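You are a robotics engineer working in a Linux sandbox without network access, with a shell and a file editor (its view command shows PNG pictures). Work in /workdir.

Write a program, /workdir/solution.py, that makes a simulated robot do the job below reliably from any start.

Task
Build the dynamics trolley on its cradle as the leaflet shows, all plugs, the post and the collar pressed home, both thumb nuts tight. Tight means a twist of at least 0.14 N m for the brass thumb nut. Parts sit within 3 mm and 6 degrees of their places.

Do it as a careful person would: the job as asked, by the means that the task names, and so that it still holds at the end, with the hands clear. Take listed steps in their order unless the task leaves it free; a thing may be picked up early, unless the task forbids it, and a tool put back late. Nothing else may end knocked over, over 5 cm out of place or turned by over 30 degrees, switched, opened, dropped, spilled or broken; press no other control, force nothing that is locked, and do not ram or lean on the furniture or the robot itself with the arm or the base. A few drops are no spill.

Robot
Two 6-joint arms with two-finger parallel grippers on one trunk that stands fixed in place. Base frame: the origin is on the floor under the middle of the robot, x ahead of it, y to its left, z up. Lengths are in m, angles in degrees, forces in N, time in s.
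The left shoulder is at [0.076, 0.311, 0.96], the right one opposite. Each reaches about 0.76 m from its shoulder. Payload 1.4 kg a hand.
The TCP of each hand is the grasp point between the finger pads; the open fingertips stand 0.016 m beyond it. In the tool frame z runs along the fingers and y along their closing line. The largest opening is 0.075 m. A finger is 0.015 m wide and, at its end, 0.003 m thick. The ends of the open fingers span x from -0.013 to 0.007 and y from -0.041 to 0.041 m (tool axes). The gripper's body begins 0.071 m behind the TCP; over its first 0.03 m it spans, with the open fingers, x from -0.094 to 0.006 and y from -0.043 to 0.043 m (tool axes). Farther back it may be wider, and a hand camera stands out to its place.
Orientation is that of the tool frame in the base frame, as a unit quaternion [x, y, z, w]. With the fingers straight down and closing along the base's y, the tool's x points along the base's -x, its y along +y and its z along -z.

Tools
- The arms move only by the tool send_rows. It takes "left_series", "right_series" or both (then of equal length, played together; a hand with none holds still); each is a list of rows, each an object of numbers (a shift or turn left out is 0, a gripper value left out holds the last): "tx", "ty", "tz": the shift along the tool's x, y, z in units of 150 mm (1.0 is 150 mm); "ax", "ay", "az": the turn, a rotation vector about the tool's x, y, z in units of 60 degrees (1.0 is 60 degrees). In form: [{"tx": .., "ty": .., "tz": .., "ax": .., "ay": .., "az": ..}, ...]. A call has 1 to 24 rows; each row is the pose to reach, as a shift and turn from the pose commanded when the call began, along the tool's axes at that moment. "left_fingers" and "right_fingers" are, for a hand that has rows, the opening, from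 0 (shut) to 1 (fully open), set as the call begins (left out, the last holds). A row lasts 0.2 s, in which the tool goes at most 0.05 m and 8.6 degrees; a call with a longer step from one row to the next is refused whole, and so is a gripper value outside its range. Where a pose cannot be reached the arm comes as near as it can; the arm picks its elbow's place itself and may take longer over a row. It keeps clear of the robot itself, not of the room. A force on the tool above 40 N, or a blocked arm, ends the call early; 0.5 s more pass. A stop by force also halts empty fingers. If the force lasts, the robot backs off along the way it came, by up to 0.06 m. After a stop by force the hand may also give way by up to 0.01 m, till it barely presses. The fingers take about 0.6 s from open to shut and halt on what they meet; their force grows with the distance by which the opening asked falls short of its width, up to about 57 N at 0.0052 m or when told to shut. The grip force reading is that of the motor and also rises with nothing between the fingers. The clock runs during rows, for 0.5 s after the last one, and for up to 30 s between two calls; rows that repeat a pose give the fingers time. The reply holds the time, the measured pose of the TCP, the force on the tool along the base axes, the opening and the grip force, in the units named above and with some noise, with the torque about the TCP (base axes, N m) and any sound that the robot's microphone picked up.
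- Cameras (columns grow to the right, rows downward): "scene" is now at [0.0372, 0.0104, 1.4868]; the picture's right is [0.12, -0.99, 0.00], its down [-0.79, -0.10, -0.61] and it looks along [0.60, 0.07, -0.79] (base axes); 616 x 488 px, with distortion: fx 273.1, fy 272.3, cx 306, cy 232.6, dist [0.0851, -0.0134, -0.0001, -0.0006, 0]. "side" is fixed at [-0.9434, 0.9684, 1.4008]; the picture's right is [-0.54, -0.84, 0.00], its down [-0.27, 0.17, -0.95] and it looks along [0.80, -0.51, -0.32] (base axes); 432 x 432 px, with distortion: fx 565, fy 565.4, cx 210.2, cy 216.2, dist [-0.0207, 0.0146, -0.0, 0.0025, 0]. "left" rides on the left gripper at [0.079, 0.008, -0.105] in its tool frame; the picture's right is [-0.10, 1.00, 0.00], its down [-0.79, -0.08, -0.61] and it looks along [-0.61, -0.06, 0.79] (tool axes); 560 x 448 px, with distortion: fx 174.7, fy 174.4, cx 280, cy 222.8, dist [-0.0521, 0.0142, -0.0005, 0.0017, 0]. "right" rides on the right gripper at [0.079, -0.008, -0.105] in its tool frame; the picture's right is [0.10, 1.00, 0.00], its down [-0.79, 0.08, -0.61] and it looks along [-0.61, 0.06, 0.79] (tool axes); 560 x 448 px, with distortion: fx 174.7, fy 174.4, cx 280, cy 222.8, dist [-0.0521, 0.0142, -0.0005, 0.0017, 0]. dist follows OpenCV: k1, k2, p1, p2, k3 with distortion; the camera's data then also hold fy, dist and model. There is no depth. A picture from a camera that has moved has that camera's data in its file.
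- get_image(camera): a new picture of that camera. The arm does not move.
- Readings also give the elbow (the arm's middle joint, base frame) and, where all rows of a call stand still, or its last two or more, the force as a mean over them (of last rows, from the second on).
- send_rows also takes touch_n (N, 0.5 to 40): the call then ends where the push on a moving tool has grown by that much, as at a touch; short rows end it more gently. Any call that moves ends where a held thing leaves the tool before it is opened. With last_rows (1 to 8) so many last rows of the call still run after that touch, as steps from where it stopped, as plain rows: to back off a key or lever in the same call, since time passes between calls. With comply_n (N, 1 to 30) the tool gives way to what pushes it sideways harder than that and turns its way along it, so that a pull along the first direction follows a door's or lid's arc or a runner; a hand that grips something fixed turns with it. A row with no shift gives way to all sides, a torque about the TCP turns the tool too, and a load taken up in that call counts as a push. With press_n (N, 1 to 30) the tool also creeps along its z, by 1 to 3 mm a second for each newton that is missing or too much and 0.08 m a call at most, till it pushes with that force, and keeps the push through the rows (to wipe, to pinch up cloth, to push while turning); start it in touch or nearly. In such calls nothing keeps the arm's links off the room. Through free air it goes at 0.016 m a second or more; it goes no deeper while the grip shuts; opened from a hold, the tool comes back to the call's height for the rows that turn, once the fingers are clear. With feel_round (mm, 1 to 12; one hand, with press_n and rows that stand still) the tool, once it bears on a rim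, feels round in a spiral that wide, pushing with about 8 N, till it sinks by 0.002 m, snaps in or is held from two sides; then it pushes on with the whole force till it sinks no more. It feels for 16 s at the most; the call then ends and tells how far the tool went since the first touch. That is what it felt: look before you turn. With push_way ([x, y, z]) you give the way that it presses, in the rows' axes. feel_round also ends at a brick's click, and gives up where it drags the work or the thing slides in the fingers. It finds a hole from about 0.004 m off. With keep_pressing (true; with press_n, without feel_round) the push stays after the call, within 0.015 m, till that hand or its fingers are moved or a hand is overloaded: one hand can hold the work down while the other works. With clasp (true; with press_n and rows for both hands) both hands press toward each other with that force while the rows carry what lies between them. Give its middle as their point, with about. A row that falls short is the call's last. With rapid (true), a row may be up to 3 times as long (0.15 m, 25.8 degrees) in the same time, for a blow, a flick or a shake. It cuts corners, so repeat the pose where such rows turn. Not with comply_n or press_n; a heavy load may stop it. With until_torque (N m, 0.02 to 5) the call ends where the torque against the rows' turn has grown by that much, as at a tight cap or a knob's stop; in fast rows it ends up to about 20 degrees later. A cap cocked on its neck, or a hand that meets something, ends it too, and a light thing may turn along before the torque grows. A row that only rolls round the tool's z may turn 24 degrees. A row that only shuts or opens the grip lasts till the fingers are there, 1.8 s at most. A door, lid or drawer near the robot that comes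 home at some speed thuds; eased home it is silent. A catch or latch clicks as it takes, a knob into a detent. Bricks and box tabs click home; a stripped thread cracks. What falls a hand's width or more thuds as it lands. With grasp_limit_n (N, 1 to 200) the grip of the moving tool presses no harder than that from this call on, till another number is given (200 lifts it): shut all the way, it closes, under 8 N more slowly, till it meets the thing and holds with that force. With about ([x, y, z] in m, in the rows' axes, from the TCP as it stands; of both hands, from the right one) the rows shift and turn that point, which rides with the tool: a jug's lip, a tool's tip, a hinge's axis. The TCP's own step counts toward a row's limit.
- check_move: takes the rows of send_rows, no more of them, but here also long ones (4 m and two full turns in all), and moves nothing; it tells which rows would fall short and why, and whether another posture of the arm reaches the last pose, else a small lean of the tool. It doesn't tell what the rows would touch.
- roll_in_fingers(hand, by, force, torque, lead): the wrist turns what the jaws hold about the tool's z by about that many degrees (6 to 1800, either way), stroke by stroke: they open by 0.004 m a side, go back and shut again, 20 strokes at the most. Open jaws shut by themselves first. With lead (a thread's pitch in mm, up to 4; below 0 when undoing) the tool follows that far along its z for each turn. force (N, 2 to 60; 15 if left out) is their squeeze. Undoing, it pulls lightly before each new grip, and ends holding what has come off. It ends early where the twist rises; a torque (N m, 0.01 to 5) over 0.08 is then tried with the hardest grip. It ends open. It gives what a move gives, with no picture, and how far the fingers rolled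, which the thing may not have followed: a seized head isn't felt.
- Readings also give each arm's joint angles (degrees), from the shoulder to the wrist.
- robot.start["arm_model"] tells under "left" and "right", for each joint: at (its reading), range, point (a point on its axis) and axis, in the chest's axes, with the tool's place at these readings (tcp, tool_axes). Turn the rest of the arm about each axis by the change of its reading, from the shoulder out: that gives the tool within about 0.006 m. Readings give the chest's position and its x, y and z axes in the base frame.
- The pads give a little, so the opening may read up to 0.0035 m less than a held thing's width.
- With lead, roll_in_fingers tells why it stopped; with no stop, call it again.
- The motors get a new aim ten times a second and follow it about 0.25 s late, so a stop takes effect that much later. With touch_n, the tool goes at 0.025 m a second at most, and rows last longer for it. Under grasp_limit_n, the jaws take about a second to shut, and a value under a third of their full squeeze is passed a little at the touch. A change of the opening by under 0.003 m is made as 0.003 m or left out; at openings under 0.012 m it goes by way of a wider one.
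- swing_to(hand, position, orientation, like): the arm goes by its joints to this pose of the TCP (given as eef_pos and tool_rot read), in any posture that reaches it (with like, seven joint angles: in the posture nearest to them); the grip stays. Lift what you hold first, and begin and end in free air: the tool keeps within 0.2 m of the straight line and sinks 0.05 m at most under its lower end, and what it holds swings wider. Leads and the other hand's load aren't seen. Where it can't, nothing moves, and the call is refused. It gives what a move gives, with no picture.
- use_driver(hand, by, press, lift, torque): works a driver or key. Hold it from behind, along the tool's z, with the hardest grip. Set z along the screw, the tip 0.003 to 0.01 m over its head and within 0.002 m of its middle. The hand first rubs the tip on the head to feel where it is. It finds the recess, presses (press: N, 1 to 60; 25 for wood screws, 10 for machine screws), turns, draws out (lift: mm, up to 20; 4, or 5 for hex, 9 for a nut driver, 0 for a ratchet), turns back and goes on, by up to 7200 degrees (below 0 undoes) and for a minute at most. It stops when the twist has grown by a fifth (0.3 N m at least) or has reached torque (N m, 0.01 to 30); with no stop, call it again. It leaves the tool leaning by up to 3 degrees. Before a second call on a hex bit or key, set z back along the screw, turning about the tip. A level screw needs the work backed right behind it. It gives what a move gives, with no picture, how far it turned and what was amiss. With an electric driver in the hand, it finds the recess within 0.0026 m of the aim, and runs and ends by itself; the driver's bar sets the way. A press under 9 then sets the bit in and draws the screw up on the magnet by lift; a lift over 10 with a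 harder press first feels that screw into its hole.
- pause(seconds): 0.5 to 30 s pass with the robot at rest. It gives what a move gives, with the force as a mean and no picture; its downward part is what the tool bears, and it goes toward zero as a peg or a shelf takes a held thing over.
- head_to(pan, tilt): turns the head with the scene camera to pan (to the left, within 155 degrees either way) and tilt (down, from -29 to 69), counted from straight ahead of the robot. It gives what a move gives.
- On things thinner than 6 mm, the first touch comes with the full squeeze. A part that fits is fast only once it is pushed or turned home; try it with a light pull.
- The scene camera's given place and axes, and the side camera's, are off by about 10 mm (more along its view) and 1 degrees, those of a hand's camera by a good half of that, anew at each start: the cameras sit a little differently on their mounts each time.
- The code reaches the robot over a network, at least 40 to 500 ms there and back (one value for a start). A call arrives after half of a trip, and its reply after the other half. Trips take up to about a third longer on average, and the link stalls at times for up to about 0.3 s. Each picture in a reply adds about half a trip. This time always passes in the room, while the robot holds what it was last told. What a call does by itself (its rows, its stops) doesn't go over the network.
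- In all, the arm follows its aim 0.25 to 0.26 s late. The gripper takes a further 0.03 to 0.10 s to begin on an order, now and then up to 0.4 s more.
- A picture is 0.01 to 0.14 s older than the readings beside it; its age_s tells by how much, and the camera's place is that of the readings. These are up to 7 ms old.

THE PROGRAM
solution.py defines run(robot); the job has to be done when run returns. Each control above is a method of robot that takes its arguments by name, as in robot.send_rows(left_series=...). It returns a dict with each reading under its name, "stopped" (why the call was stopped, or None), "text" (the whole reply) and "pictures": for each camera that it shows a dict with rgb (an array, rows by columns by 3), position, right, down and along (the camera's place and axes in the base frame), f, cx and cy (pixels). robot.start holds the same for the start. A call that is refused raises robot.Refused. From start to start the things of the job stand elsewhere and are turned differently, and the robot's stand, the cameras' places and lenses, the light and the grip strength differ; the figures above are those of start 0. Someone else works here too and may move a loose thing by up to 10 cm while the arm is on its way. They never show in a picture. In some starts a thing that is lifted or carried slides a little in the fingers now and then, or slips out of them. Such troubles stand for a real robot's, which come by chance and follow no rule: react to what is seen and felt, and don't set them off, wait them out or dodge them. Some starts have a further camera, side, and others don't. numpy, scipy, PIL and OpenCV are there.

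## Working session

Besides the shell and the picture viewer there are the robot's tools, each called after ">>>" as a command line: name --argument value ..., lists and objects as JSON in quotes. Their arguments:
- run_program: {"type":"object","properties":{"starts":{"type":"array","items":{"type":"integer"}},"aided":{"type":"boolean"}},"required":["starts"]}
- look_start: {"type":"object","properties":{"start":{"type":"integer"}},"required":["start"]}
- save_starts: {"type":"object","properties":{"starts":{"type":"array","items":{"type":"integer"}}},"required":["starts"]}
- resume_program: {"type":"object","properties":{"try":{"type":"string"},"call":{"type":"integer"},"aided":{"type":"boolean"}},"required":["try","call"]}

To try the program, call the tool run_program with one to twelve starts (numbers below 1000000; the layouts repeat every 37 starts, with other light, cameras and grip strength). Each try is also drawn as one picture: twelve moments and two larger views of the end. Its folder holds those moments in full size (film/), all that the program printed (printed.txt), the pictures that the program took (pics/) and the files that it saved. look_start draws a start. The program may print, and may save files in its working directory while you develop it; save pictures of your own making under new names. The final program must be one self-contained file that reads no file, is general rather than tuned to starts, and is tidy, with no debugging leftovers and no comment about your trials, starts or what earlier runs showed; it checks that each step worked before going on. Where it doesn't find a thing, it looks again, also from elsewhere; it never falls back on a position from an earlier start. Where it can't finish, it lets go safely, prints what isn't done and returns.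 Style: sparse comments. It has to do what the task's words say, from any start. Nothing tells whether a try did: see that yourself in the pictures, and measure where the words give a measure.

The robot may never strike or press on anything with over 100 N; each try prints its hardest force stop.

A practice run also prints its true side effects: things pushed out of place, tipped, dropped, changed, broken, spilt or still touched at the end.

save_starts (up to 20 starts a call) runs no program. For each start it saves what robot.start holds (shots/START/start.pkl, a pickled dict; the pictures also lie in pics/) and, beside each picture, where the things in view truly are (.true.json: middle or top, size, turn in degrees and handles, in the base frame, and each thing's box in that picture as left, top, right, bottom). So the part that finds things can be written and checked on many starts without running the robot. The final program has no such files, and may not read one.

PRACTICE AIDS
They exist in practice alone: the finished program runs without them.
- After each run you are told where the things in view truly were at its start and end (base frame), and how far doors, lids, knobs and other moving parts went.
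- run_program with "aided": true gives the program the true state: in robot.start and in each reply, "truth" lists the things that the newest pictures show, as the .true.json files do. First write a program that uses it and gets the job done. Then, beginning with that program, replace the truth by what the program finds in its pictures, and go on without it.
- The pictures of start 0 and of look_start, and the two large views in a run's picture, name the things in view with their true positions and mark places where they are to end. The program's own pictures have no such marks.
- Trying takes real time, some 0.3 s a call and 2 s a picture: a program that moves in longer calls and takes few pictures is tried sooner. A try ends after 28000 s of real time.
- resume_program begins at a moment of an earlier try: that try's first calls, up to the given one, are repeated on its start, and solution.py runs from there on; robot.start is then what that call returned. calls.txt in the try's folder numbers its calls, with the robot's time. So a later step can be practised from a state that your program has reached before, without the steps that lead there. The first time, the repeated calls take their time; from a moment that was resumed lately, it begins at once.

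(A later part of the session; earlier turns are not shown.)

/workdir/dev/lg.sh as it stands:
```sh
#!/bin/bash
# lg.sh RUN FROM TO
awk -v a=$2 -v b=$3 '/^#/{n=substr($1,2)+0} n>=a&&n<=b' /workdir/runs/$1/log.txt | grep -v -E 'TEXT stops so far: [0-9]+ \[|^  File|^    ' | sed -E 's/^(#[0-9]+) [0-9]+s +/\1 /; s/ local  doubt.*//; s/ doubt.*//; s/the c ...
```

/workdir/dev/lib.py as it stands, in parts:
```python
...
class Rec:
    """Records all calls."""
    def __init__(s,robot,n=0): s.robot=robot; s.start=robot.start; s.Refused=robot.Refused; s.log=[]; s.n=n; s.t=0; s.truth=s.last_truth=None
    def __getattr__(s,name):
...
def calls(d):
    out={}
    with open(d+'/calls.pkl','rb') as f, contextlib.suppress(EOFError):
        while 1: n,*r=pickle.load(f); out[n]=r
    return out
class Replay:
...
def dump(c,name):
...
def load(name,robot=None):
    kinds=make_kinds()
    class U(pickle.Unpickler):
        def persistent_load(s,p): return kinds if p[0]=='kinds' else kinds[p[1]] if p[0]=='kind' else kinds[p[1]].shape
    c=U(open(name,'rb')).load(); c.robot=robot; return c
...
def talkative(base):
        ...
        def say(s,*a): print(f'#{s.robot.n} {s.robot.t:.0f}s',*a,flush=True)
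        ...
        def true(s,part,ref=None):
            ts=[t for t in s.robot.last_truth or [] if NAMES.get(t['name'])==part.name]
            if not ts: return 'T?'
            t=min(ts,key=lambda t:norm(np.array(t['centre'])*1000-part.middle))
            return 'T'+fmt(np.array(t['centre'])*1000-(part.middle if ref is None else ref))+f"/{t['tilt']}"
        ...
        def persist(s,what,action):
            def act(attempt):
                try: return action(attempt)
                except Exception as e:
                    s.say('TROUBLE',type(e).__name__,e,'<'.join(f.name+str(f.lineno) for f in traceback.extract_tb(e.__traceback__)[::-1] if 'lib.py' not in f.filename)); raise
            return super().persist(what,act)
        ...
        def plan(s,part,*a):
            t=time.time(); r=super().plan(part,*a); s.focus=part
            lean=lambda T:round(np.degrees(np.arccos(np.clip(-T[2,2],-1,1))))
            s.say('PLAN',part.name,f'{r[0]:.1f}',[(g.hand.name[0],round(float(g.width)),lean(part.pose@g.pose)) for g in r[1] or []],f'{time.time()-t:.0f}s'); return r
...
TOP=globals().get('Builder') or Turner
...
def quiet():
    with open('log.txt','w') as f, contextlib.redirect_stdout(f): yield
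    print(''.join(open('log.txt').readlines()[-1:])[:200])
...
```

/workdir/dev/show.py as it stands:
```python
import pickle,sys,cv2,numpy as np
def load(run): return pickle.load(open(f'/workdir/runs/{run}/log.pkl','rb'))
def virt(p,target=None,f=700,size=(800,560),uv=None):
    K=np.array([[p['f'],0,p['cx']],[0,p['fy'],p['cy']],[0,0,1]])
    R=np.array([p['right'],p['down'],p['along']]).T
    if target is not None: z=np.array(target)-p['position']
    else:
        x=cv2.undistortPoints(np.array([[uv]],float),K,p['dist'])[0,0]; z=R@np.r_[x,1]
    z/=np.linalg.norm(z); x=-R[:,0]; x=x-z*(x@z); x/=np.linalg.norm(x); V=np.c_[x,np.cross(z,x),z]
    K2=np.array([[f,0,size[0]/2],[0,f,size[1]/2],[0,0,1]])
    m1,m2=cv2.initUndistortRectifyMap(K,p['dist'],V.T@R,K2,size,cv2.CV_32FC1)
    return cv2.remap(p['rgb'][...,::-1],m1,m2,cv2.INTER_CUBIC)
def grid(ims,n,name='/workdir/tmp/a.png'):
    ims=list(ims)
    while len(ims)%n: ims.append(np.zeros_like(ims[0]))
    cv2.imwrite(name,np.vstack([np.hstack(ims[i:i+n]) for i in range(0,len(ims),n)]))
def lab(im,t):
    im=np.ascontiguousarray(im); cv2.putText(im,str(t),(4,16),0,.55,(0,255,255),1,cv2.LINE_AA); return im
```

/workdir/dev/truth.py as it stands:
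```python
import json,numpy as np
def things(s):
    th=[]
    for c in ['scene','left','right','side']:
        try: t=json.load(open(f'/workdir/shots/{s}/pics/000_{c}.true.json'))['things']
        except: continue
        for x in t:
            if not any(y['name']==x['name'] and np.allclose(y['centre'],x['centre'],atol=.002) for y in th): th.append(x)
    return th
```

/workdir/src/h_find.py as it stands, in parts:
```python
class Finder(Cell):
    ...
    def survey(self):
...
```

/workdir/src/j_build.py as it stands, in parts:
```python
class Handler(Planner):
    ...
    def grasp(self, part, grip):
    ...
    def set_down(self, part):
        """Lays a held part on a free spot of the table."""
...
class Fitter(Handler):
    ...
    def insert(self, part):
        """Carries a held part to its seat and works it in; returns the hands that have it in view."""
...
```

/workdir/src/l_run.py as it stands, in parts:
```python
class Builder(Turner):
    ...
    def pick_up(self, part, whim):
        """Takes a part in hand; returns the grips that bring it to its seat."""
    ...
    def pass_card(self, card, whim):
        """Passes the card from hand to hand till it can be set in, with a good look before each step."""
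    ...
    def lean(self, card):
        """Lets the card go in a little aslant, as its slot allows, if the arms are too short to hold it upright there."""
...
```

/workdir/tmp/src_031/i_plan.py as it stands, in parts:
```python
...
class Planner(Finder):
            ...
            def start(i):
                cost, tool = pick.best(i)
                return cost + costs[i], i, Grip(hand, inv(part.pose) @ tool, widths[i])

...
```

>>> run_program --starts '[14,21,2,5,30,9,17,15]' --aided true

```text
start 14: the program ran to its end; ended at 241 s after 113 calls; force stops 0; side effects: tr card is still touched; picture: runs/032_start14/film.png
truly, at the start (base frame, m): wheel set middle [0.506, 0.447, 0.785], turned -96.0 degrees; wheel set middle [0.497, 0.369, 0.785], turned -96.0 degrees; ballast block middle [0.614, 0.419, 0.772], turned -96.0 degrees; trolley deck middle [0.672, 0.352, 0.779], turned -96.0 degrees; brass mass middle [0.538, -0.191, 0.776], turned -172.0 degrees; brass mass middle [0.548, -0.27, 0.776], turned -172.0 degrees; red mass middle [0.559, -0.35, 0.777], turned -172.0 degrees; timing card middle [0.682, -0.252, 0.789], turned -82.0 degrees; axle keeper middle [0.459, 0.292, 0.764], turned -96.0 degrees; brass thumb nut middle [0.463, -0.196, 0.769], turned -172.0 degrees; axle keeper middle [0.518, 0.286, 0.764], turned -96.0 degrees; brass thumb nut middle [0.471, -0.261, 0.769], turned -172.0 degrees; mass post middle [0.486, -0.365, 0.778], turned -172.0 degrees; grip collar middle [0.479, -0.315, 0.769], turned -172.0 degrees; card clip middle [0.606, -0.177, 0.773], turned -82.0 degrees; red buffer middle [0.628, -0.335, 0.766], turned -82.0 degrees
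truly, at the end (base frame, m): wheel set middle [0.506, 0.447, 0.785], turned -96.0 degrees; wheel set middle [0.497, 0.369, 0.785], turned -96.0 degrees; ballast block middle [0.614, 0.419, 0.772], turned -96.0 degrees; trolley deck middle [0.672, 0.352, 0.779], turned -96.0 degrees; brass mass middle [0.536, -0.193, 0.776], turned -174.0 degrees; brass mass middle [0.393, -0.089, 0.744], turned -173.0 degrees; red mass middle [0.554, -0.352, 0.777], turned -174.0 degrees; timing card middle [0.288, 0.444, 0.98], turned 3.0 degrees; axle keeper middle [0.459, 0.292, 0.764], turned -96.0 degrees; brass thumb nut middle [0.461, -0.196, 0.769], turned -174.0 degrees; axle keeper middle [0.518, 0.286, 0.764], turned -96.0 degrees; brass thumb nut middle [0.468, -0.261, 0.769], turned -174.0 degrees; mass post middle [0.48, -0.365, 0.778], turned -174.0 degrees; grip collar middle [0.474, -0.316, 0.769], turned -174.0 degrees; card clip middle [0.605, -0.18, 0.773], turned -84.0 degrees; red buffer middle [0.623, -0.339, 0.766], turned -84.0 degrees
#113 241s DONE

start 21: the program ran to its end; ended at 225 s after 111 calls; force stops 0; side effects: tr card is still touched; picture: runs/032_start21/film.png
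truly, at the start (base frame, m): wheel set middle [0.479, 0.347, 0.785], turned -96.0 degrees; wheel set middle [0.471, 0.269, 0.785], turned -96.0 degrees; ballast block middle [0.587, 0.32, 0.772], turned -96.0 degrees; trolley deck middle [0.645, 0.254, 0.779], turned -96.0 degrees; brass mass middle [0.549, -0.288, 0.776], turned 177.0 degrees; brass mass middle [0.545, -0.368, 0.776], turned 177.0 degrees; red mass middle [0.541, -0.448, 0.777], turned 177.0 degrees; timing card middle [0.68, -0.375, 0.789], turned -93.0 degrees; axle keeper middle [0.371, 0.202, 0.749], turned -114.0 degrees; brass thumb nut middle [0.475, -0.279, 0.769], turned 177.0 degrees; axle keeper middle [0.493, 0.186, 0.764], turned -96.0 degrees; brass thumb nut middle [0.471, -0.344, 0.769], turned 177.0 degrees; mass post middle [0.465, -0.449, 0.778], turned 177.0 degrees; grip collar middle [0.468, -0.399, 0.769], turned 177.0 degrees; card clip middle [0.619, -0.287, 0.773], turned -93.0 degrees; red buffer middle [0.611, -0.446, 0.766], turned -93.0 degrees
truly, at the end (base frame, m): wheel set middle [0.479, 0.347, 0.785], turned -96.0 degrees; wheel set middle [0.471, 0.269, 0.785], turned -96.0 degrees; ballast block middle [0.587, 0.32, 0.772], turned -96.0 degrees; trolley deck middle [0.645, 0.254, 0.779], turned -96.0 degrees; brass mass middle [0.553, -0.29, 0.776], turned 176.0 degrees; brass mass middle [0.413, -0.15, 0.744], turned 127.0 degrees; red mass middle [0.542, -0.449, 0.777], turned 176.0 degrees; timing card middle [0.285, 0.434, 0.94], turned 2.0 degrees; axle keeper middle [0.371, 0.202, 0.749], turned -114.0 degrees; brass thumb nut middle [0.479, -0.28, 0.769], turned 176.0 degrees; axle keeper middle [0.493, 0.186, 0.764], turned -96.0 degrees;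 brass thumb nut middle [0.474, -0.344, 0.769], turned 176.0 degrees; mass post middle [0.467, -0.449, 0.778], turned 176.0 degrees; grip collar middle [0.47, -0.399, 0.769], turned 176.0 degrees; card clip middle [0.623, -0.29, 0.773], turned -94.0 degrees; red buffer middle [0.612, -0.449, 0.766], turned -94.0 degrees
#111 224s DONE

start 2: the program ran to its end; ended at 505 s after 208 calls; force stops 0; side effects: tr card on the floor; picture: runs/032_start2/film.png
truly, at the start (base frame, m): wheel set middle [0.524, 0.461, 0.785], turned -93.0 degrees; wheel set middle [0.519, 0.384, 0.785], turned -93.0 degrees; ballast block middle [0.632, 0.439, 0.772], turned -93.0 degrees; trolley deck middle [0.694, 0.375, 0.779], turned -93.0 degrees; brass mass middle [0.499, -0.173, 0.776], turned 176.0 degrees; brass mass middle [0.493, -0.253, 0.776], turned 176.0 degrees; red mass middle [0.488, -0.333, 0.777], turned 176.0 degrees; timing card middle [0.628, -0.262, 0.789], turned -94.0 degrees; axle keeper middle [0.484, 0.305, 0.764], turned -93.0 degrees; brass thumb nut middle [0.424, -0.163, 0.769], turned 176.0 degrees; axle keeper middle [0.544, 0.301, 0.764], turned -93.0 degrees; brass thumb nut middle [0.42, -0.228, 0.769], turned 176.0 degrees; mass post middle [0.413, -0.333, 0.778], turned 176.0 degrees; grip collar middle [0.416, -0.283, 0.769], turned 176.0 degrees; card clip middle [0.569, -0.173, 0.773], turned -94.0 degrees; red buffer middle [0.559, -0.332, 0.766], turned -94.0 degrees
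truly, at the end (base frame, m): wheel set middle [0.524, 0.461, 0.785], turned -93.0 degrees; wheel set middle [0.519, 0.384, 0.785], turned -93.0 degrees; ballast block middle [0.632, 0.439, 0.772], turned -93.0 degrees; trolley deck middle [0.694, 0.375, 0.779], turned -93.0 degrees; brass mass middle [0.491, -0.173, 0.776], turned 178.0 degrees; brass mass middle [0.456, -0.057, 0.744], turned 152.0 degrees; red mass middle [0.484, -0.333, 0.777], turned 178.0 degrees; timing card middle [0.511, 0.137, 0.001], turned -101.0 degrees; axle keeper middle [0.484, 0.305, 0.764], turned -93.0 degrees; brass thumb nut middle [0.417, -0.165, 0.769], turned 178.0 degrees; axle keeper middle [0.544, 0.301, 0.764], turned -93.0 degrees; brass thumb nut middle [0.414, -0.23, 0.769], turned 178.0 degrees; mass post middle [0.409, -0.334, 0.778], turned 178.0 degrees; grip collar middle [0.411, -0.284, 0.769], turned 178.0 degrees; card clip middle [0.562, -0.171, 0.773], turned -92.0 degrees; red buffer middle [0.555, -0.33, 0.766], turned -92.0 degrees
#208 505s DONE

start 5: the program ran to its end; ended at 198 s after 114 calls; force stops 0; side effects: none; picture: runs/032_start5/film.png
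truly, at the start (base frame, m): wheel set middle [0.398, 0.3, 0.785], turned -75.0 degrees; wheel set middle [0.418, 0.225, 0.785], turned -75.0 degrees; ballast block middle [0.508, 0.313, 0.772], turned -75.0 degrees; trolley deck middle [0.586, 0.272, 0.779], turned -75.0 degrees; brass mass middle [0.481, -0.326, 0.776], turned -179.0 degrees; brass mass middle [0.483, -0.406, 0.776], turned -179.0 degrees; red mass middle [0.484, -0.486, 0.777], turned -179.0 degrees; timing card middle [0.617, -0.404, 0.789], turned -89.0 degrees; axle keeper middle [0.41, 0.139, 0.764], turned -75.0 degrees; brass thumb nut middle [0.406, -0.323, 0.769], turned -179.0 degrees; axle keeper middle [0.314, 0.338, 0.749], turned -138.0 degrees; brass thumb nut middle [0.407, -0.388, 0.769], turned -179.0 degrees; mass post middle [0.409, -0.492, 0.778], turned -179.0 degrees; grip collar middle [0.408, -0.442, 0.769], turned -179.0 degrees; card clip middle [0.551, -0.32, 0.773], turned -89.0 degrees; red buffer middle [0.554, -0.479, 0.766], turned -89.0 degrees
truly, at the end (base frame, m): wheel set middle [0.398, 0.3, 0.785], turned -75.0 degrees; wheel set middle [0.418, 0.225, 0.785], turned -75.0 degrees; ballast block middle [0.508, 0.313, 0.772], turned -75.0 degrees; trolley deck middle [0.586, 0.272, 0.779], turned -75.0 degrees; brass mass middle [0.481, -0.323, 0.776], turned 179.0 degrees; brass mass middle [0.345, -0.214, 0.744], turned -54.0 degrees; red mass middle [0.478, -0.483, 0.777], turned 179.0 degrees; timing card middle [0.343, -0.093, 0.767], turned 97.0 degrees; axle keeper middle [0.41, 0.139, 0.764], turned -75.0 degrees; brass thumb nut middle [0.406, -0.317, 0.769], turned 179.0 degrees; axle keeper middle [0.314, 0.338, 0.749], turned -138.0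 degrees; brass thumb nut middle [0.405, -0.382, 0.769], turned 179.0 degrees; mass post middle [0.403, -0.487, 0.778], turned 179.0 degrees; grip collar middle [0.404, -0.437, 0.769], turned 179.0 degrees; card clip middle [0.551, -0.319, 0.773], turned -91.0 degrees; red buffer middle [0.548, -0.479, 0.766], turned -91.0 degrees
#114 198s DONE

start 30: the program ran to its end; ended at 384 s after 201 calls; force stops 0; side effects: tr card is still touched; picture: runs/032_start30/film.png
truly, at the start (base frame, m): wheel set middle [0.491, 0.499, 0.785], turned -91.0 degrees; wheel set middle [0.491, 0.421, 0.785], turned -91.0 degrees; ballast block middle [0.601, 0.483, 0.772], turned -91.0 degrees; trolley deck middle [0.666, 0.422, 0.779], turned -91.0 degrees; brass mass middle [0.493, -0.138, 0.776], turned -171.0 degrees; brass mass middle [0.506, -0.217, 0.776], turned -171.0 degrees; red mass middle [0.519, -0.296, 0.777], turned -171.0 degrees; timing card middle [0.639, -0.195, 0.789], turned -81.0 degrees; axle keeper middle [0.46, 0.341, 0.764], turned -91.0 degrees; brass thumb nut middle [0.418, -0.145, 0.769], turned -171.0 degrees; axle keeper middle [0.473, 0.27, 0.749], turned 29.0 degrees; brass thumb nut middle [0.428, -0.209, 0.769], turned -171.0 degrees; mass post middle [0.445, -0.313, 0.778], turned -171.0 degrees; grip collar middle [0.437, -0.264, 0.769], turned -171.0 degrees; card clip middle [0.561, -0.122, 0.773], turned -81.0 degrees; red buffer middle [0.587, -0.279, 0.766], turned -81.0 degrees
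truly, at the end (base frame, m): wheel set middle [0.491, 0.499, 0.785], turned -91.0 degrees; wheel set middle [0.491, 0.421, 0.785], turned -91.0 degrees; ballast block middle [0.601, 0.483, 0.772], turned -91.0 degrees; trolley deck middle [0.666, 0.422, 0.779], turned -91.0 degrees; brass mass middle [0.49, -0.139, 0.776], turned -171.0 degrees; brass mass middle [0.455, -0.032, 0.763], turned 49.0 degrees; red mass middle [0.516, -0.297, 0.777], turned -171.0 degrees; timing card middle [0.289, 0.447, 0.986], turned 180.0 degrees; axle keeper middle [0.46, 0.341, 0.764], turned -91.0 degrees; brass thumb nut middle [0.416, -0.146, 0.769], turned -171.0 degrees; axle keeper middle [0.473, 0.27, 0.749], turned 29.0 degrees; brass thumb nut middle [0.426, -0.21, 0.769], turned -171.0 degrees; mass post middle [0.443, -0.314, 0.778], turned -171.0 degrees; grip collar middle [0.435, -0.264, 0.769], turned -171.0 degrees; card clip middle [0.559, -0.123, 0.773], turned -81.0 degrees; red buffer middle [0.584, -0.28, 0.766], turned -81.0 degrees
#201 384s DONE

start 9: the program ran to its end; ended at 227 s after 104 calls; force stops 0; side effects: tr card is still touched; picture: runs/032_start9/film.png
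truly, at the start (base frame, m): wheel set middle [0.448, 0.379, 0.785], turned -91.0 degrees; wheel set middle [0.446, 0.301, 0.785], turned -91.0 degrees; ballast block middle [0.557, 0.36, 0.772], turned -91.0 degrees; trolley deck middle [0.621, 0.299, 0.779], turned -91.0 degrees; brass mass middle [0.504, -0.232, 0.776], turned -173.0 degrees; brass mass middle [0.514, -0.312, 0.776], turned -173.0 degrees; red mass middle [0.525, -0.391, 0.777], turned -173.0 degrees; timing card middle [0.648, -0.294, 0.789], turned -83.0 degrees; axle keeper middle [0.414, 0.221, 0.764], turned -91.0 degrees; brass thumb nut middle [0.429, -0.237, 0.769], turned -173.0 degrees; axle keeper middle [0.431, 0.163, 0.749], turned 175.0 degrees; brass thumb nut middle [0.437, -0.301, 0.769], turned -173.0 degrees; mass post middle [0.451, -0.405, 0.778], turned -173.0 degrees; grip collar middle [0.444, -0.356, 0.769], turned -173.0 degrees; card clip middle [0.573, -0.218, 0.773], turned -83.0 degrees; red buffer middle [0.593, -0.376, 0.766], turned -83.0 degrees
truly, at the end (base frame, m): wheel set middle [0.448, 0.379, 0.785], turned -91.0 degrees; wheel set middle [0.446, 0.301, 0.785], turned -91.0 degrees; ballast block middle [0.557, 0.36, 0.772], turned -91.0 degrees; trolley deck middle [0.621, 0.299, 0.779], turned -91.0 degrees; brass mass middle [0.494, -0.233, 0.776], turned -173.0 degrees; brass mass middle [0.407, -0.123, 0.744], turned 129.0 degrees; red mass middle [0.514, -0.392, 0.777], turned -173.0 degrees; timing card middle [0.301, 0.45, 0.977], turned 179.0 degrees; axle keeper middle [0.414, 0.221, 0.764], turned -91.0 degrees; brass thumb nut middle [0.419, -0.238, 0.769], turned -173.0 degrees; axle keeper middle [0.431, 0.163, 0.749], turned 175.0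 degrees; brass thumb nut middle [0.427, -0.303, 0.769], turned -173.0 degrees; mass post middle [0.44, -0.407, 0.778], turned -173.0 degrees; grip collar middle [0.434, -0.357, 0.769], turned -173.0 degrees; card clip middle [0.562, -0.22, 0.773], turned -83.0 degrees; red buffer middle [0.583, -0.378, 0.766], turned -83.0 degrees
#104 227s DONE

start 17: the program ran to its end; ended at 207 s after 109 calls; force stops 0; side effects: tr card is still touched; picture: runs/032_start17/film.png
truly, at the start (base frame, m): wheel set middle [0.465, 0.494, 0.785], turned -93.0 degrees; wheel set middle [0.461, 0.416, 0.785], turned -93.0 degrees; ballast block middle [0.574, 0.473, 0.772], turned -93.0 degrees; trolley deck middle [0.636, 0.41, 0.779], turned -93.0 degrees; brass mass middle [0.445, -0.132, 0.776], turned -176.0 degrees; brass mass middle [0.45, -0.211, 0.776], turned -176.0 degrees; red mass middle [0.455, -0.291, 0.777], turned -176.0 degrees; timing card middle [0.584, -0.203, 0.789], turned -86.0 degrees; axle keeper middle [0.427, 0.337, 0.764], turned -93.0 degrees; brass thumb nut middle [0.369, -0.131, 0.769], turned -176.0 degrees; axle keeper middle [0.487, 0.334, 0.764], turned -93.0 degrees; brass thumb nut middle [0.374, -0.196, 0.769], turned -176.0 degrees; mass post middle [0.38, -0.301, 0.778], turned -176.0 degrees; grip collar middle [0.377, -0.251, 0.769], turned -176.0 degrees; card clip middle [0.514, -0.122, 0.773], turned -86.0 degrees; red buffer middle [0.524, -0.281, 0.766], turned -86.0 degrees
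truly, at the end (base frame, m): wheel set middle [0.465, 0.494, 0.785], turned -93.0 degrees; wheel set middle [0.461, 0.416, 0.785], turned -93.0 degrees; ballast block middle [0.574, 0.473, 0.772], turned -93.0 degrees; trolley deck middle [0.636, 0.41, 0.779], turned -93.0 degrees; brass mass middle [0.437, -0.132, 0.776], turned -174.0 degrees; brass mass middle [0.367, -0.006, 0.744], turned -128.0 degrees; red mass middle [0.455, -0.291, 0.777], turned -174.0 degrees; timing card middle [0.28, 0.447, 0.972], turned -178.0 degrees; axle keeper middle [0.427, 0.337, 0.764], turned -93.0 degrees; brass thumb nut middle [0.362, -0.135, 0.769], turned -174.0 degrees; axle keeper middle [0.487, 0.334, 0.764], turned -93.0 degrees; brass thumb nut middle [0.369, -0.2, 0.769], turned -174.0 degrees; mass post middle [0.381, -0.304, 0.778], turned -174.0 degrees; grip collar middle [0.375, -0.255, 0.769], turned -174.0 degrees; card clip middle [0.506, -0.119, 0.773], turned -84.0 degrees; red buffer middle [0.524, -0.278, 0.766], turned -84.0 degrees
#109 207s DONE

start 15: the program ran to its end; ended at 206 s after 105 calls; force stops 0; side effects: tr card is still touched; picture: runs/032_start15/film.png
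truly, at the start (base frame, m): wheel set middle [0.435, 0.35, 0.785], turned -85.0 degrees; wheel set middle [0.443, 0.273, 0.785], turned -85.0 degrees; ballast block middle [0.546, 0.345, 0.772], turned -85.0 degrees; trolley deck middle [0.617, 0.292, 0.779], turned -85.0 degrees; brass mass middle [0.517, -0.291, 0.776], turned 180.0 degrees; brass mass middle [0.517, -0.371, 0.776], turned 180.0 degrees; red mass middle [0.516, -0.451, 0.777], turned 180.0 degrees; timing card middle [0.652, -0.372, 0.789], turned -90.0 degrees; axle keeper middle [0.412, 0.131, 0.749], turned -5.0 degrees; brass thumb nut middle [0.442, -0.285, 0.769], turned 180.0 degrees; axle keeper middle [0.48, 0.195, 0.764], turned -85.0 degrees; brass thumb nut middle [0.442, -0.35, 0.769], turned 180.0 degrees; mass post middle [0.441, -0.455, 0.778], turned 180.0 degrees; grip collar middle [0.441, -0.405, 0.769], turned 180.0 degrees; card clip middle [0.587, -0.286, 0.773], turned -90.0 degrees; red buffer middle [0.586, -0.446, 0.766], turned -90.0 degrees
truly, at the end (base frame, m): wheel set middle [0.435, 0.35, 0.785], turned -85.0 degrees; wheel set middle [0.443, 0.273, 0.785], turned -85.0 degrees; ballast block middle [0.546, 0.345, 0.772], turned -85.0 degrees; trolley deck middle [0.617, 0.292, 0.779], turned -85.0 degrees; brass mass middle [0.51, -0.288, 0.776], turned 178.0 degrees; brass mass middle [0.386, -0.188, 0.744], turned 148.0 degrees; red mass middle [0.503, -0.448, 0.777], turned 177.0 degrees; timing card middle [0.283, 0.449, 0.966], turned 0.0 degrees; axle keeper middle [0.412, 0.131, 0.749], turned -5.0 degrees; brass thumb nut middle [0.435, -0.28, 0.769], turned 177.0 degrees; axle keeper middle [0.48, 0.195, 0.764], turned -85.0 degrees; brass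 thumb nut middle [0.433, -0.345, 0.769], turned 177.0 degrees; mass post middle [0.428, -0.449, 0.778], turned 177.0 degrees; grip collar middle [0.43, -0.4, 0.769], turned 177.0 degrees; card clip middle [0.58, -0.286, 0.773], turned -92.0 degrees; red buffer middle [0.573, -0.445, 0.766], turned -93.0 degrees
#105 206s DONE
```

```bash
cd /workdir; grep -hE "SHIFT|TROUBLE|PICKED|PASSED|EXAMINE" runs/032_start{14,21,5,30,9,17,15}/log.txt | cut -c1-170; echo; grep -v "scan" runs/032_start2/log.txt | sed -n '/SHIFT /,$p' | cut -c1-200 | head -90
```

```text
#33 78s SHIFT [-129 -18 0]
#54 120s SHIFTED [-1.0 -123.1 -0.1][-0.0 -0.0 -0.9] off [-1.7 -120.3 -0.0][-0.0 -0.0 -0.6]
#65 142s PICKED T[-0.6 0.2 0.1]/0
#73 156s EXAMINE moved [-0.4 -0.1 2.5][-0.3 -0.4 0.2] T[-1.1 0.1 0.1]/0 tilt 1 0.84
#93 196s PASSED T[0.3 0.6 -0.0]/37
#93 196s SHIFT [119 16 -0]
#110 229s SHIFTED [0.0 118.2 -0.1][-0.0 0.0 -0.5] off [0.6 -1.8 0.2][0.1 0.1 -1.4]
#34 75s SHIFT [-130 8 0]
#51 110s SHIFTED [-1.7 -122.8 -0.2][-0.0 -0.0 -0.8] off [-2.0 -120.9 -0.0][-0.0 -0.0 -0.8]
#65 133s PICKED T[-9.2 -0.8 -1.0]/1
#73 147s EXAMINE moved [-0.9 -0.9 1.3][0.3 -0.3 -0.8] T[-7.8 0.4 -0.5]/20 tilt 20 0.84
#94 184s PASSED T[-5.8 1.3 -1.9]/40
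#94 184s SHIFT [121 -8 0]
#108 213s SHIFTED [-0.2 126.7 -0.2][0.0 -0.0 -0.0] off [0.7 6.3 0.0][0.2 -0.0 -1.0]
#37 69s SHIFT [-40 -1 -0]
#58 100s SHIFTED [0.2 -35.7 0.0][-0.0 -0.0 -0.3] off [0.0 -34.9 -0.3][0.0 0.0 -0.2]
#68 115s TROUBLE Trouble the right fingers do not get to the card close_on54<grasp70<pick_up17<<lambda>15
#84 134s PICKED T[-0.3 -0.9 -2.2]/0
#92 148s EXAMINE moved [-0.9 0.0 0.7][0.3 -0.7 0.2] T[-0.2 0.8 -0.9]/34 tilt 34 0.78
#92 148s PASSED T[-0.2 0.8 -0.9]/34
#96 162s SHIFT [34 4 0]
#111 188s SHIFTED [-5.8 31.3 -0.0][0.0 0.0 -1.4] off [-2.7 -3.0 -0.6][0.0 0.1 -2.0]
#35 72s SHIFT [-79 -13 0]
#52 100s SHIFTED [3.6 -74.0 0.0][-0.0 0.0 -0.1] off [3.8 -71.3 -0.2][-0.0 0.0 0.2]
#65 125s PICKED T[-3.8 -0.2 -0.7]/1
#74 139s EXAMINE moved [-0.5 -0.1 2.1][-0.2 -0.4 -0.5] T[-2.1 -2.1 -1.6]/29 tilt 29 0.83
#100 185s EXAMINE moved [1.1 -0.2 1.4][-0.1 0.3 -0.3] T[-1.4 -2.1 -1.0]/90 tilt 90 0.80
#118 224s TROUBLE Trouble the left fingers do not get to the card close_on54<hand_over157<pass_card28<<lambda>16
#129 238s EXAMINE moved [-0.1 0.0 -0.3][0.8 0.1 -1.2] T[-1.2 -2.8 -0.7]/90 tilt 90 0.74
#147 276s TROUBLE Trouble the left fingers do not get to the card close_on54<hand_over157<pass_card28<<lambda>16
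#158 290s EXAMINE moved [0.4 -0.0 -0.0][0.0 0.1 -0.6] T[-2.0 -3.1 -0.6]/90 tilt 90 0.73
#184 344s PASSED T[-1.8 -3.6 -1.5]/74
#184 344s SHIFT [71 14 0]
#198 373s SHIFTED [-3.5 69.3 -0.1][-0.0 0.0 0.2] off [-1.5 -2.3 -1.5][0.3 0.1 0.5]
#32 76s SHIFT [-69 -9 -0]
#49 110s SHIFTED [-0.4 -61.1 -0.0][-0.0 0.0 0.3] off [-0.7 -59.9 -0.2][-0.0 0.0 0.3]
#62 132s PICKED T[-6.7 1.3 -0.2]/0
#70 146s EXAMINE moved [0.5 0.3 1.4][0.3 -0.0 -0.2] T[-1.7 -0.7 1.6]/41 tilt 41 0.76
#88 184s PASSED T[-1.0 -6.9 -1.7]/19
#88 184s SHIFT [58 6 0]
#102 216s SHIFTED [1.0 47.7 -0.1][0.0 -0.0 0.3] off [0.2 -11.6 -0.9][0.1 0.1 0.1]
#30 68s SHIFT [-40 -2 0]
#46 95s SHIFTED [0.3 -33.8 0.0][-0.0 0.0 1.6] off [-0.1 -32.1 -0.2][-0.0 0.0 1.8]
#61 118s PICKED T[2.0 -3.0 -0.4]/0
#70 133s EXAMINE moved [0.3 0.7 -0.8][0.4 0.5 -0.9] T[-1.1 -0.5 1.7]/1 tilt 2 0.80
#88 167s PASSED T[-2.3 -0.2 2.0]/17
#88 167s SHIFT [34 3 0]
#106 196s SHIFTED [-1.4 30.0 0.0][0.0 0.0 1.7] off [-0.6 -4.1 -1.1][0.1 0.1 2.9]
#32 70s SHIFT [-80 -0 0]
#50 100s SHIFTED [-0.5 -78.1 -0.1][-0.0 -0.0 -0.7] off [-0.6 -77.4 -0.4][-0.0 0.0 -0.7]
#62 118s PICKED T[-6.5 -1.5 1.5]/0
#70 132s EXAMINE moved [-0.6 -0.3 -4.2][0.5 5.0 -0.7] T[-2.2 -1.4 0.0]/6 tilt 6 0.79
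#88 164s PASSED T[0.4 -5.2 -1.4]/41
#88 164s SHIFT [71 2 0]
#102 195s SHIFTED [-4.2 63.3 -0.2][0.0 -0.0 -0.8] off [-2.0 -8.2 -0.7][0.2 -0.0 -1.7]

#33 71s SHIFT [-70 5 0]
#35 78s   look r board 0.75 card 0.70
#37 80s   look r board 0.79 card 9.00
#44 89s   closed 23.2/24.0 [1.2 -0.5 -0.7][-0.2 0.5 0.2]
#51 102s   look r board 0.71 card 0.74
#51 102s SHIFTED [1.6 -63.8 0.0][-0.0 0.0 0.2] off [1.3 -62.4 -0.0][-0.0 0.0 0.3]
#51 102s PLAN card 13.5 [('r', 2, 20), ('l', 2, 70)] 1s
#53 107s   look r board 0.58 card 0.40
#55 110s   look r board 0.59 card 0.46
#60 116s   closed 0.9/2.0 [-1.1 1.2 -1.9][-0.2 0.6 0.1]
#61 116s   look r board 0.60 card 0.44
#62 119s PICKED T[1.4 0.0 -1.4]/0
#70 133s EXAMINE moved [0.2 -0.1 -0.1][-0.6 0.3 -0.5] T[-1.8 1.1 0.5]/11 tilt 11 0.74
#70 133s PLAN card 11.5 [('r', 2, 30), ('l', 2, 59)] 0s
#73 152s TROUBLE Trouble the right arm has no free way travel203<hand_over150<pass_card28<<lambda>16
Pass, attempt 1: the right arm has no free way.
#83 175s EXAMINE moved [-0.1 -0.0 0.2][0.2 -0.0 0.1] T[-2.8 1.8 0.6]/11 tilt 11 0.74
#83 175s PLAN card 11.8 [('r', 2, 30), ('l', 2, 59)] 0s
#86 194s TROUBLE Trouble the right arm has no free way travel203<hand_over150<pass_card28<<lambda>16
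Pass, attempt 2: the right arm has no free way.
#96 218s EXAMINE moved [0.0 0.0 0.1][0.1 -0.0 0.1] T[-1.8 1.0 0.4]/11 tilt 11 0.74
#96 218s PLAN card 12.1 [('r', 2, 30), ('l', 2, 59)] 0s
#100 242s TROUBLE Trouble the left arm has no free way travel203<hand_over151<pass_card28<<lambda>16
Pass, attempt 3: the left arm has no free way.
#112 269s EXAMINE moved [0.0 -0.0 -0.1][-0.1 0.1 0.1] T[-1.0 1.1 0.4]/10 tilt 11 0.74
#112 269s PLAN card 11.9 [('r', 2, 30), ('l', 2, 59)] 0s
#116 292s TROUBLE Trouble the left arm has no free way travel203<hand_over151<pass_card28<<lambda>16
Pass, attempt 4: the left arm has no free way.
#128 318s EXAMINE moved [-0.0 -0.1 0.1][-0.0 -0.0 0.1] T[-0.6 1.4 -0.0]/10 tilt 11 0.74
#128 318s PLAN card 12.4 [('r', 2, 30), ('l', 2, 59)] 0s
#131 337s TROUBLE Trouble the right arm has no free way travel203<hand_over150<pass_card28<<lambda>16
Pass, attempt 5: the right arm has no free way.
#141 361s EXAMINE moved [0.1 -0.0 0.0][-0.0 -0.2 -0.2] T[-0.6 1.0 0.7]/11 tilt 11 0.69
#141 361s PLAN card 13.0 [('r', 2, 30), ('l', 2, 161), ('r', 2, 91)] 0s
#146 381s   locate rl 0.70 moved [-0.1 -0.1 -0.0][0.2 0.1 0.3] T[-1.2 1.4 1.0]/69 
#149 385s   locate rl 0.71 moved [-0.2 -0.0 0.0][0.0 0.1 0.0] T[-0.8 1.8 1.0]/69 
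#151 389s   closed 1.2/2.0 [-1.6 1.9 -1.7][-0.3 0.1 0.2]
#152 389s   look r card 0.00 card 0.00
#153 389s   look l card 0.90 card 0.90
#157 394s   locate lr 0.57 moved [0.1 -0.2 -0.1][-0.3 -0.0 -0.3] T[0.3 0.2 0.9]/69 
#166 413s EXAMINE moved [-0.4 0.1 0.1][0.7 0.1 -0.1] T[-0.7 0.7 0.6]/119 tilt 119 0.79
#166 413s PLAN card 9.4 [('l', 2, 30), ('r', 2, 39)] 0s
#173 438s   locate lr 0.72 moved [0.0 0.2 -0.0][0.1 0.1 0.2] T[-0.8 1.2 0.7]/102 
#176 442s   locate lr 0.77 moved [0.0 0.1 -0.0][0.0 0.1 0.1] T[-0.5 0.9 0.7]/102 
#180 448s   closed 1.2/2.0 [0.5 0.8 0.3][0.2 0.6 0.0]
#181 448s   look l card 0.87 card 0.87
#182 448s   look r card 9.00 card 9.00
#186 453s   locate rl 0.80 moved [-0.4 -1.1 2.7][0.9 -0.1 0.0] T[-1.5 1.9 -0.7]/102 
#186 453s PASSED T[-1.5 1.9 -0.7]/102
#192 472s SHIFT [62 -4 0]
#193 478s    TEXT heard: thud [-2.4 0.0 -1.6]
#195 480s   TRUTH timing card [114 81 -784] [0.511, 0.137, 0.001] -101.0 90
#195 480s   look r board 0.78
#197 482s   look r board 0.80
#200 486s   closed 23.2/24.0 [0.7 1.2 0.1][-0.2 0.2 -0.0]
#207 501s   look r board 0.73
#207 501s SHIFTED [-0.6 57.5 -0.1][-0.0 0.0 1.4] off [-0.5 -4.8 -0.4][0.2 0.1 1.5]
#208 505s DONE
```

```bash
cd /workdir; cat >> dev/lib.py <<'E'
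class Again:
    """Replays a recorded run; raises Halt at call `until`."""
    Refused=type('Refused',(Exception,),{})
    class Halt(BaseException): pass
    def __init__(s,run,n=0,until=10**9):
        s.d=glob.glob(f'/workdir/runs/{run}')[0]; s.log=calls(s.d); s.n=n; s.t=0; s.until=until; s.truth=s.last_truth=None
        s.start=pickle.load(open(s.d+'/start.pkl','rb')) if os.path.exists(s.d+'/start.pkl') else None
    def __getattr__(s,name):
        if name.startswith('__'): raise AttributeError(name)
        def f(**k):
            if s.n>=s.until or s.n+1 not in s.log: raise s.Halt
            s.n+=1; nm,kk,r=s.log[s.n]; assert nm==name,(s.n,nm,name)
            if name=='get_image': r=pickle.load(open(f'{s.d}/raw/{s.n:04d}.pkl','rb'))
            s.t=r.get('time_s',s.t)
            if 'truth' in r: s.last_truth=r['truth']
            if 'truth' in r and name=='get_image': s.truth=r['truth']
            return r
        return f
E
sed -i 's/def __init__(s,robot,n=0): s.robot=robot; s.start=robot.start;/def __init__(s,robot,n=0): pickle.dump(robot.start,open("start.pkl","wb")); s.robot=robot; s.start=robot.start;/' dev/lib.py
mkdir -p tmp/rp; cd tmp/rp; cat > ../r1.py <<'E'
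import sys; sys.path.insert(0,'/workdir/dev')
from lib import *
Dev=talkative(TOP)
r=Again(sys.argv[1],0,int(sys.argv[2])); c=Dev(r)
with quiet():
  try:
    c.persist('survey',lambda a:c.survey()); c.say('surveyed')
    m=c.current=[p for p in c.parts if p.name=='brass mass'][1]
    m.carrier,m.place,m.travel=c.chassis,at(60,0,90),10
    c.persist('mass',lambda a:(c.grasp(m,c.plan(m)[1][0]),c.set_down(m)))
    card=c.current=[p for p in c.parts if p.name=='card'][0]
    card.carrier,card.place,card.travel=c.chassis,at(-90,0,65+11+15.4),16.4
    c.lean(card)
    c.persist('card',lambda a:c.pick_up(card,.5*a)); c.say('PICKED',c.true(card))
    c.persist('pass',lambda a:c.pass_card(card,.5*a)); c.say('PASSED',c.true(card))
  except Again.Halt: dump(c,f'/workdir/tmp/st_{sys.argv[1]}_{r.n}.pkl')
E
(OMP_NUM_THREADS=1 python3 ../r1.py 032_start2 70; grep -c . log.txt; tail -3 log.txt); cd /workdir; bash dev/lg.sh 032_start5 58 84 | grep -v scan; bash dev/lg.sh 032_start30 100 184 | grep -v scan; cat tmp/rows.py
```

```text
#70 133s PLAN card 11.5 [('r', 2, 30), ('l', 2, 59)] 0s

36
#70 133s     scan 0.74 T[-1.8 1.1 0.5]/11
#70 133s EXAMINE moved [0.2 -0.1 -0.1][-0.6 0.3 -0.5] T[-1.8 1.1 0.5]/11 tilt 11 0.74
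#70 133s PLAN card 11.5 [('r', 2, 30), ('l', 2, 59)] 0s
#58 look r board 0.75 card 0.85
#58 SHIFTED [0.2 -35.7 0][0 0 -0.3] off [0 -34.9 -0.3][0 0 -0.2]
#58 PLAN card 3.3 [('r', 2, 40)] 0s
#61 look r board 0.80 card 0.61
#63 look r board 0.78 card 0.75
#68 settle 4.17 in 4
#68 closed 19.2/2.0 [2.1 -1.6 2.6][0.1 0 -0.1]
#68 TROUBLE Trouble the right fingers do not get to the card close_on54<grasp70<pick_up17<<lambda>15
Card, attempt 1: the right fingers do not get to the card.
#72 PLAN card 3.9 [('r', 2, 50)] 0s
#74 look r board 0.76 card 0.68
#76 look r board 0.77 card 0.70
#81 settle 1.20 in 4
#82 closed 1.2/2.0 [0.4 -1.0 0.2][0.2 1.0 -0.1]
#83 look r board 0.79 card 0.53
#84 PICKED T[-0.3 -0.9 -2.2]/0
#100 EXAMINE moved [1.1 -0.2 1.4][-0.1 0.3 -0.3] T[-1.4 -2.1 -1.0]/90 tilt 90 0.80
#100 PLAN card 6.1 [('r', 2, 30), ('l', 2, 120)] 0s
#107 locate rl 0.62 moved [0.2 0.1 0.1][0.2 -0.2 0.1] T[-1.2 -3.1 -0.2]/73 
#110 locate rl 0.62 moved [0.1 0 0][0.1 -0.1 0.1] T[-1.6 -3.9 -1.1]/72 
#113 settle 1.13 in 3
#118 settle 6.41 in 4
#118 closed 12.8/2.0 [-0.7 -22.2 -8.5][1.2 -1.3 3.6]
#118 TROUBLE Trouble the left fingers do not get to the card close_on54<hand_over157<pass_card28<<lambda>16
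Pass, attempt 1: the left fingers do not get to the card.
#129 EXAMINE moved [-0.1 0 -0.3][0.8 0.1 -1.2] T[-1.2 -2.8 -0.7]/90 tilt 90 0.74
#129 PLAN card 6.1 [('r', 2, 30), ('l', 2, 120)] 0s
#136 locate rl 0.73 moved [0.1 0.1 0][-0.1 -0.1 0.5] T[-1.6 -3.9 -0.8]/71 
#139 locate rl 0.78 moved [-0.1 -0.1 -0.1][0 0 -0.1] T[-1.8 -4.5 -0.3]/70 
#142 settle 1.36 in 3
#147 settle 7.13 in 4
#147 closed 12.6/2.0 [0.4 -22.7 -7.3][1.3 -1.3 3.5]
#147 TROUBLE Trouble the left fingers do not get to the card close_on54<hand_over157<pass_card28<<lambda>16
Pass, attempt 2: the left fingers do not get to the card.
#158 EXAMINE moved [0.4 0 0][0 0.1 -0.6] T[-2.0 -3.1 -0.6]/90 tilt 90 0.73
#158 PLAN card 6.3 [('r', 2, 30), ('l', 2, 110)] 0s
#168 locate rl 0.84 moved [0.1 0.1 -0.1][0.2 -0.2 0] T[-2.3 -3.0 -0.8]/73 
#171 locate rl 0.82 moved [0.1 0.2 0][0.1 0 0.1] T[-2.1 -3.1 -0.2]/73 
#177 settle 1.30 in 4
#178 closed 1.3/2.0 [1.1 -0.3 2.7][0 0 -0.4]
#179 look r card 0.58 card 0.58
#180 look l card 0.78 card 0.78
#184 locate lr 0.75 moved [-0.3 0.2 -0.1][-1.0 -0.3 0.4] T[-1.8 -3.6 -1.5]/74 
#184 PASSED T[-1.8 -3.6 -1.5]/74
#184 SHIFT [71 14 0]
import sys; sys.path.insert(0,'/workdir/dev')
from lib import *
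def calls(run):
    st,log=pickle.load(open(f'/workdir/runs/{run}/log.pkl','rb'))
    class R: start=st
    c=Cell(R); cmd={}; sc=np.repeat([150,np.pi/3],3)
    for n,name,k,r in log:
        if name=='get_image': continue
        for h in c.hands:
            q0=h.q; h.read(r)
            if name=='swing_to' and k['hand']==h.name:
                T=at(*np.array(k['position'])*1000); T[:3,:3]=Rotation.from_quat(k['orientation']).as_matrix(); cmd[h.name]=T
            if h.name+'_series' in k and h.name in cmd:
                a0=h.chain.solve(cmd[h.name])
                rows=k[h.name+'_series']; Ts=[cmd[h.name]@step(np.array([w.get(x,0) for x in ('tx','ty','tz','ax','ay','az')])*sc) for w in rows]; cmd[h.name]=Ts[-1]
                yield n,h,q0,a0,h.chain.solve(np.array(Ts)),r
            if r['stopped']: cmd[h.name]=h.chain.pose(h.q)
if __name__=='__main__':
    a,b=map(int,sys.argv[2:4])
    for n,h,q0,a0,aims,r in calls(sys.argv[1]):
        if n>b: break
        if n>=a:
            print(n,h.name[0],'q0',fmt(np.degrees(q0)),'dq',fmt(np.degrees(h.q-q0),2),'F',fmt(h.force))
            print('     aims-q0',fmt(np.degrees(a0-q0),2),'->',*[fmt(np.degrees(x-q0),2) for x in aims[-4:]])
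```

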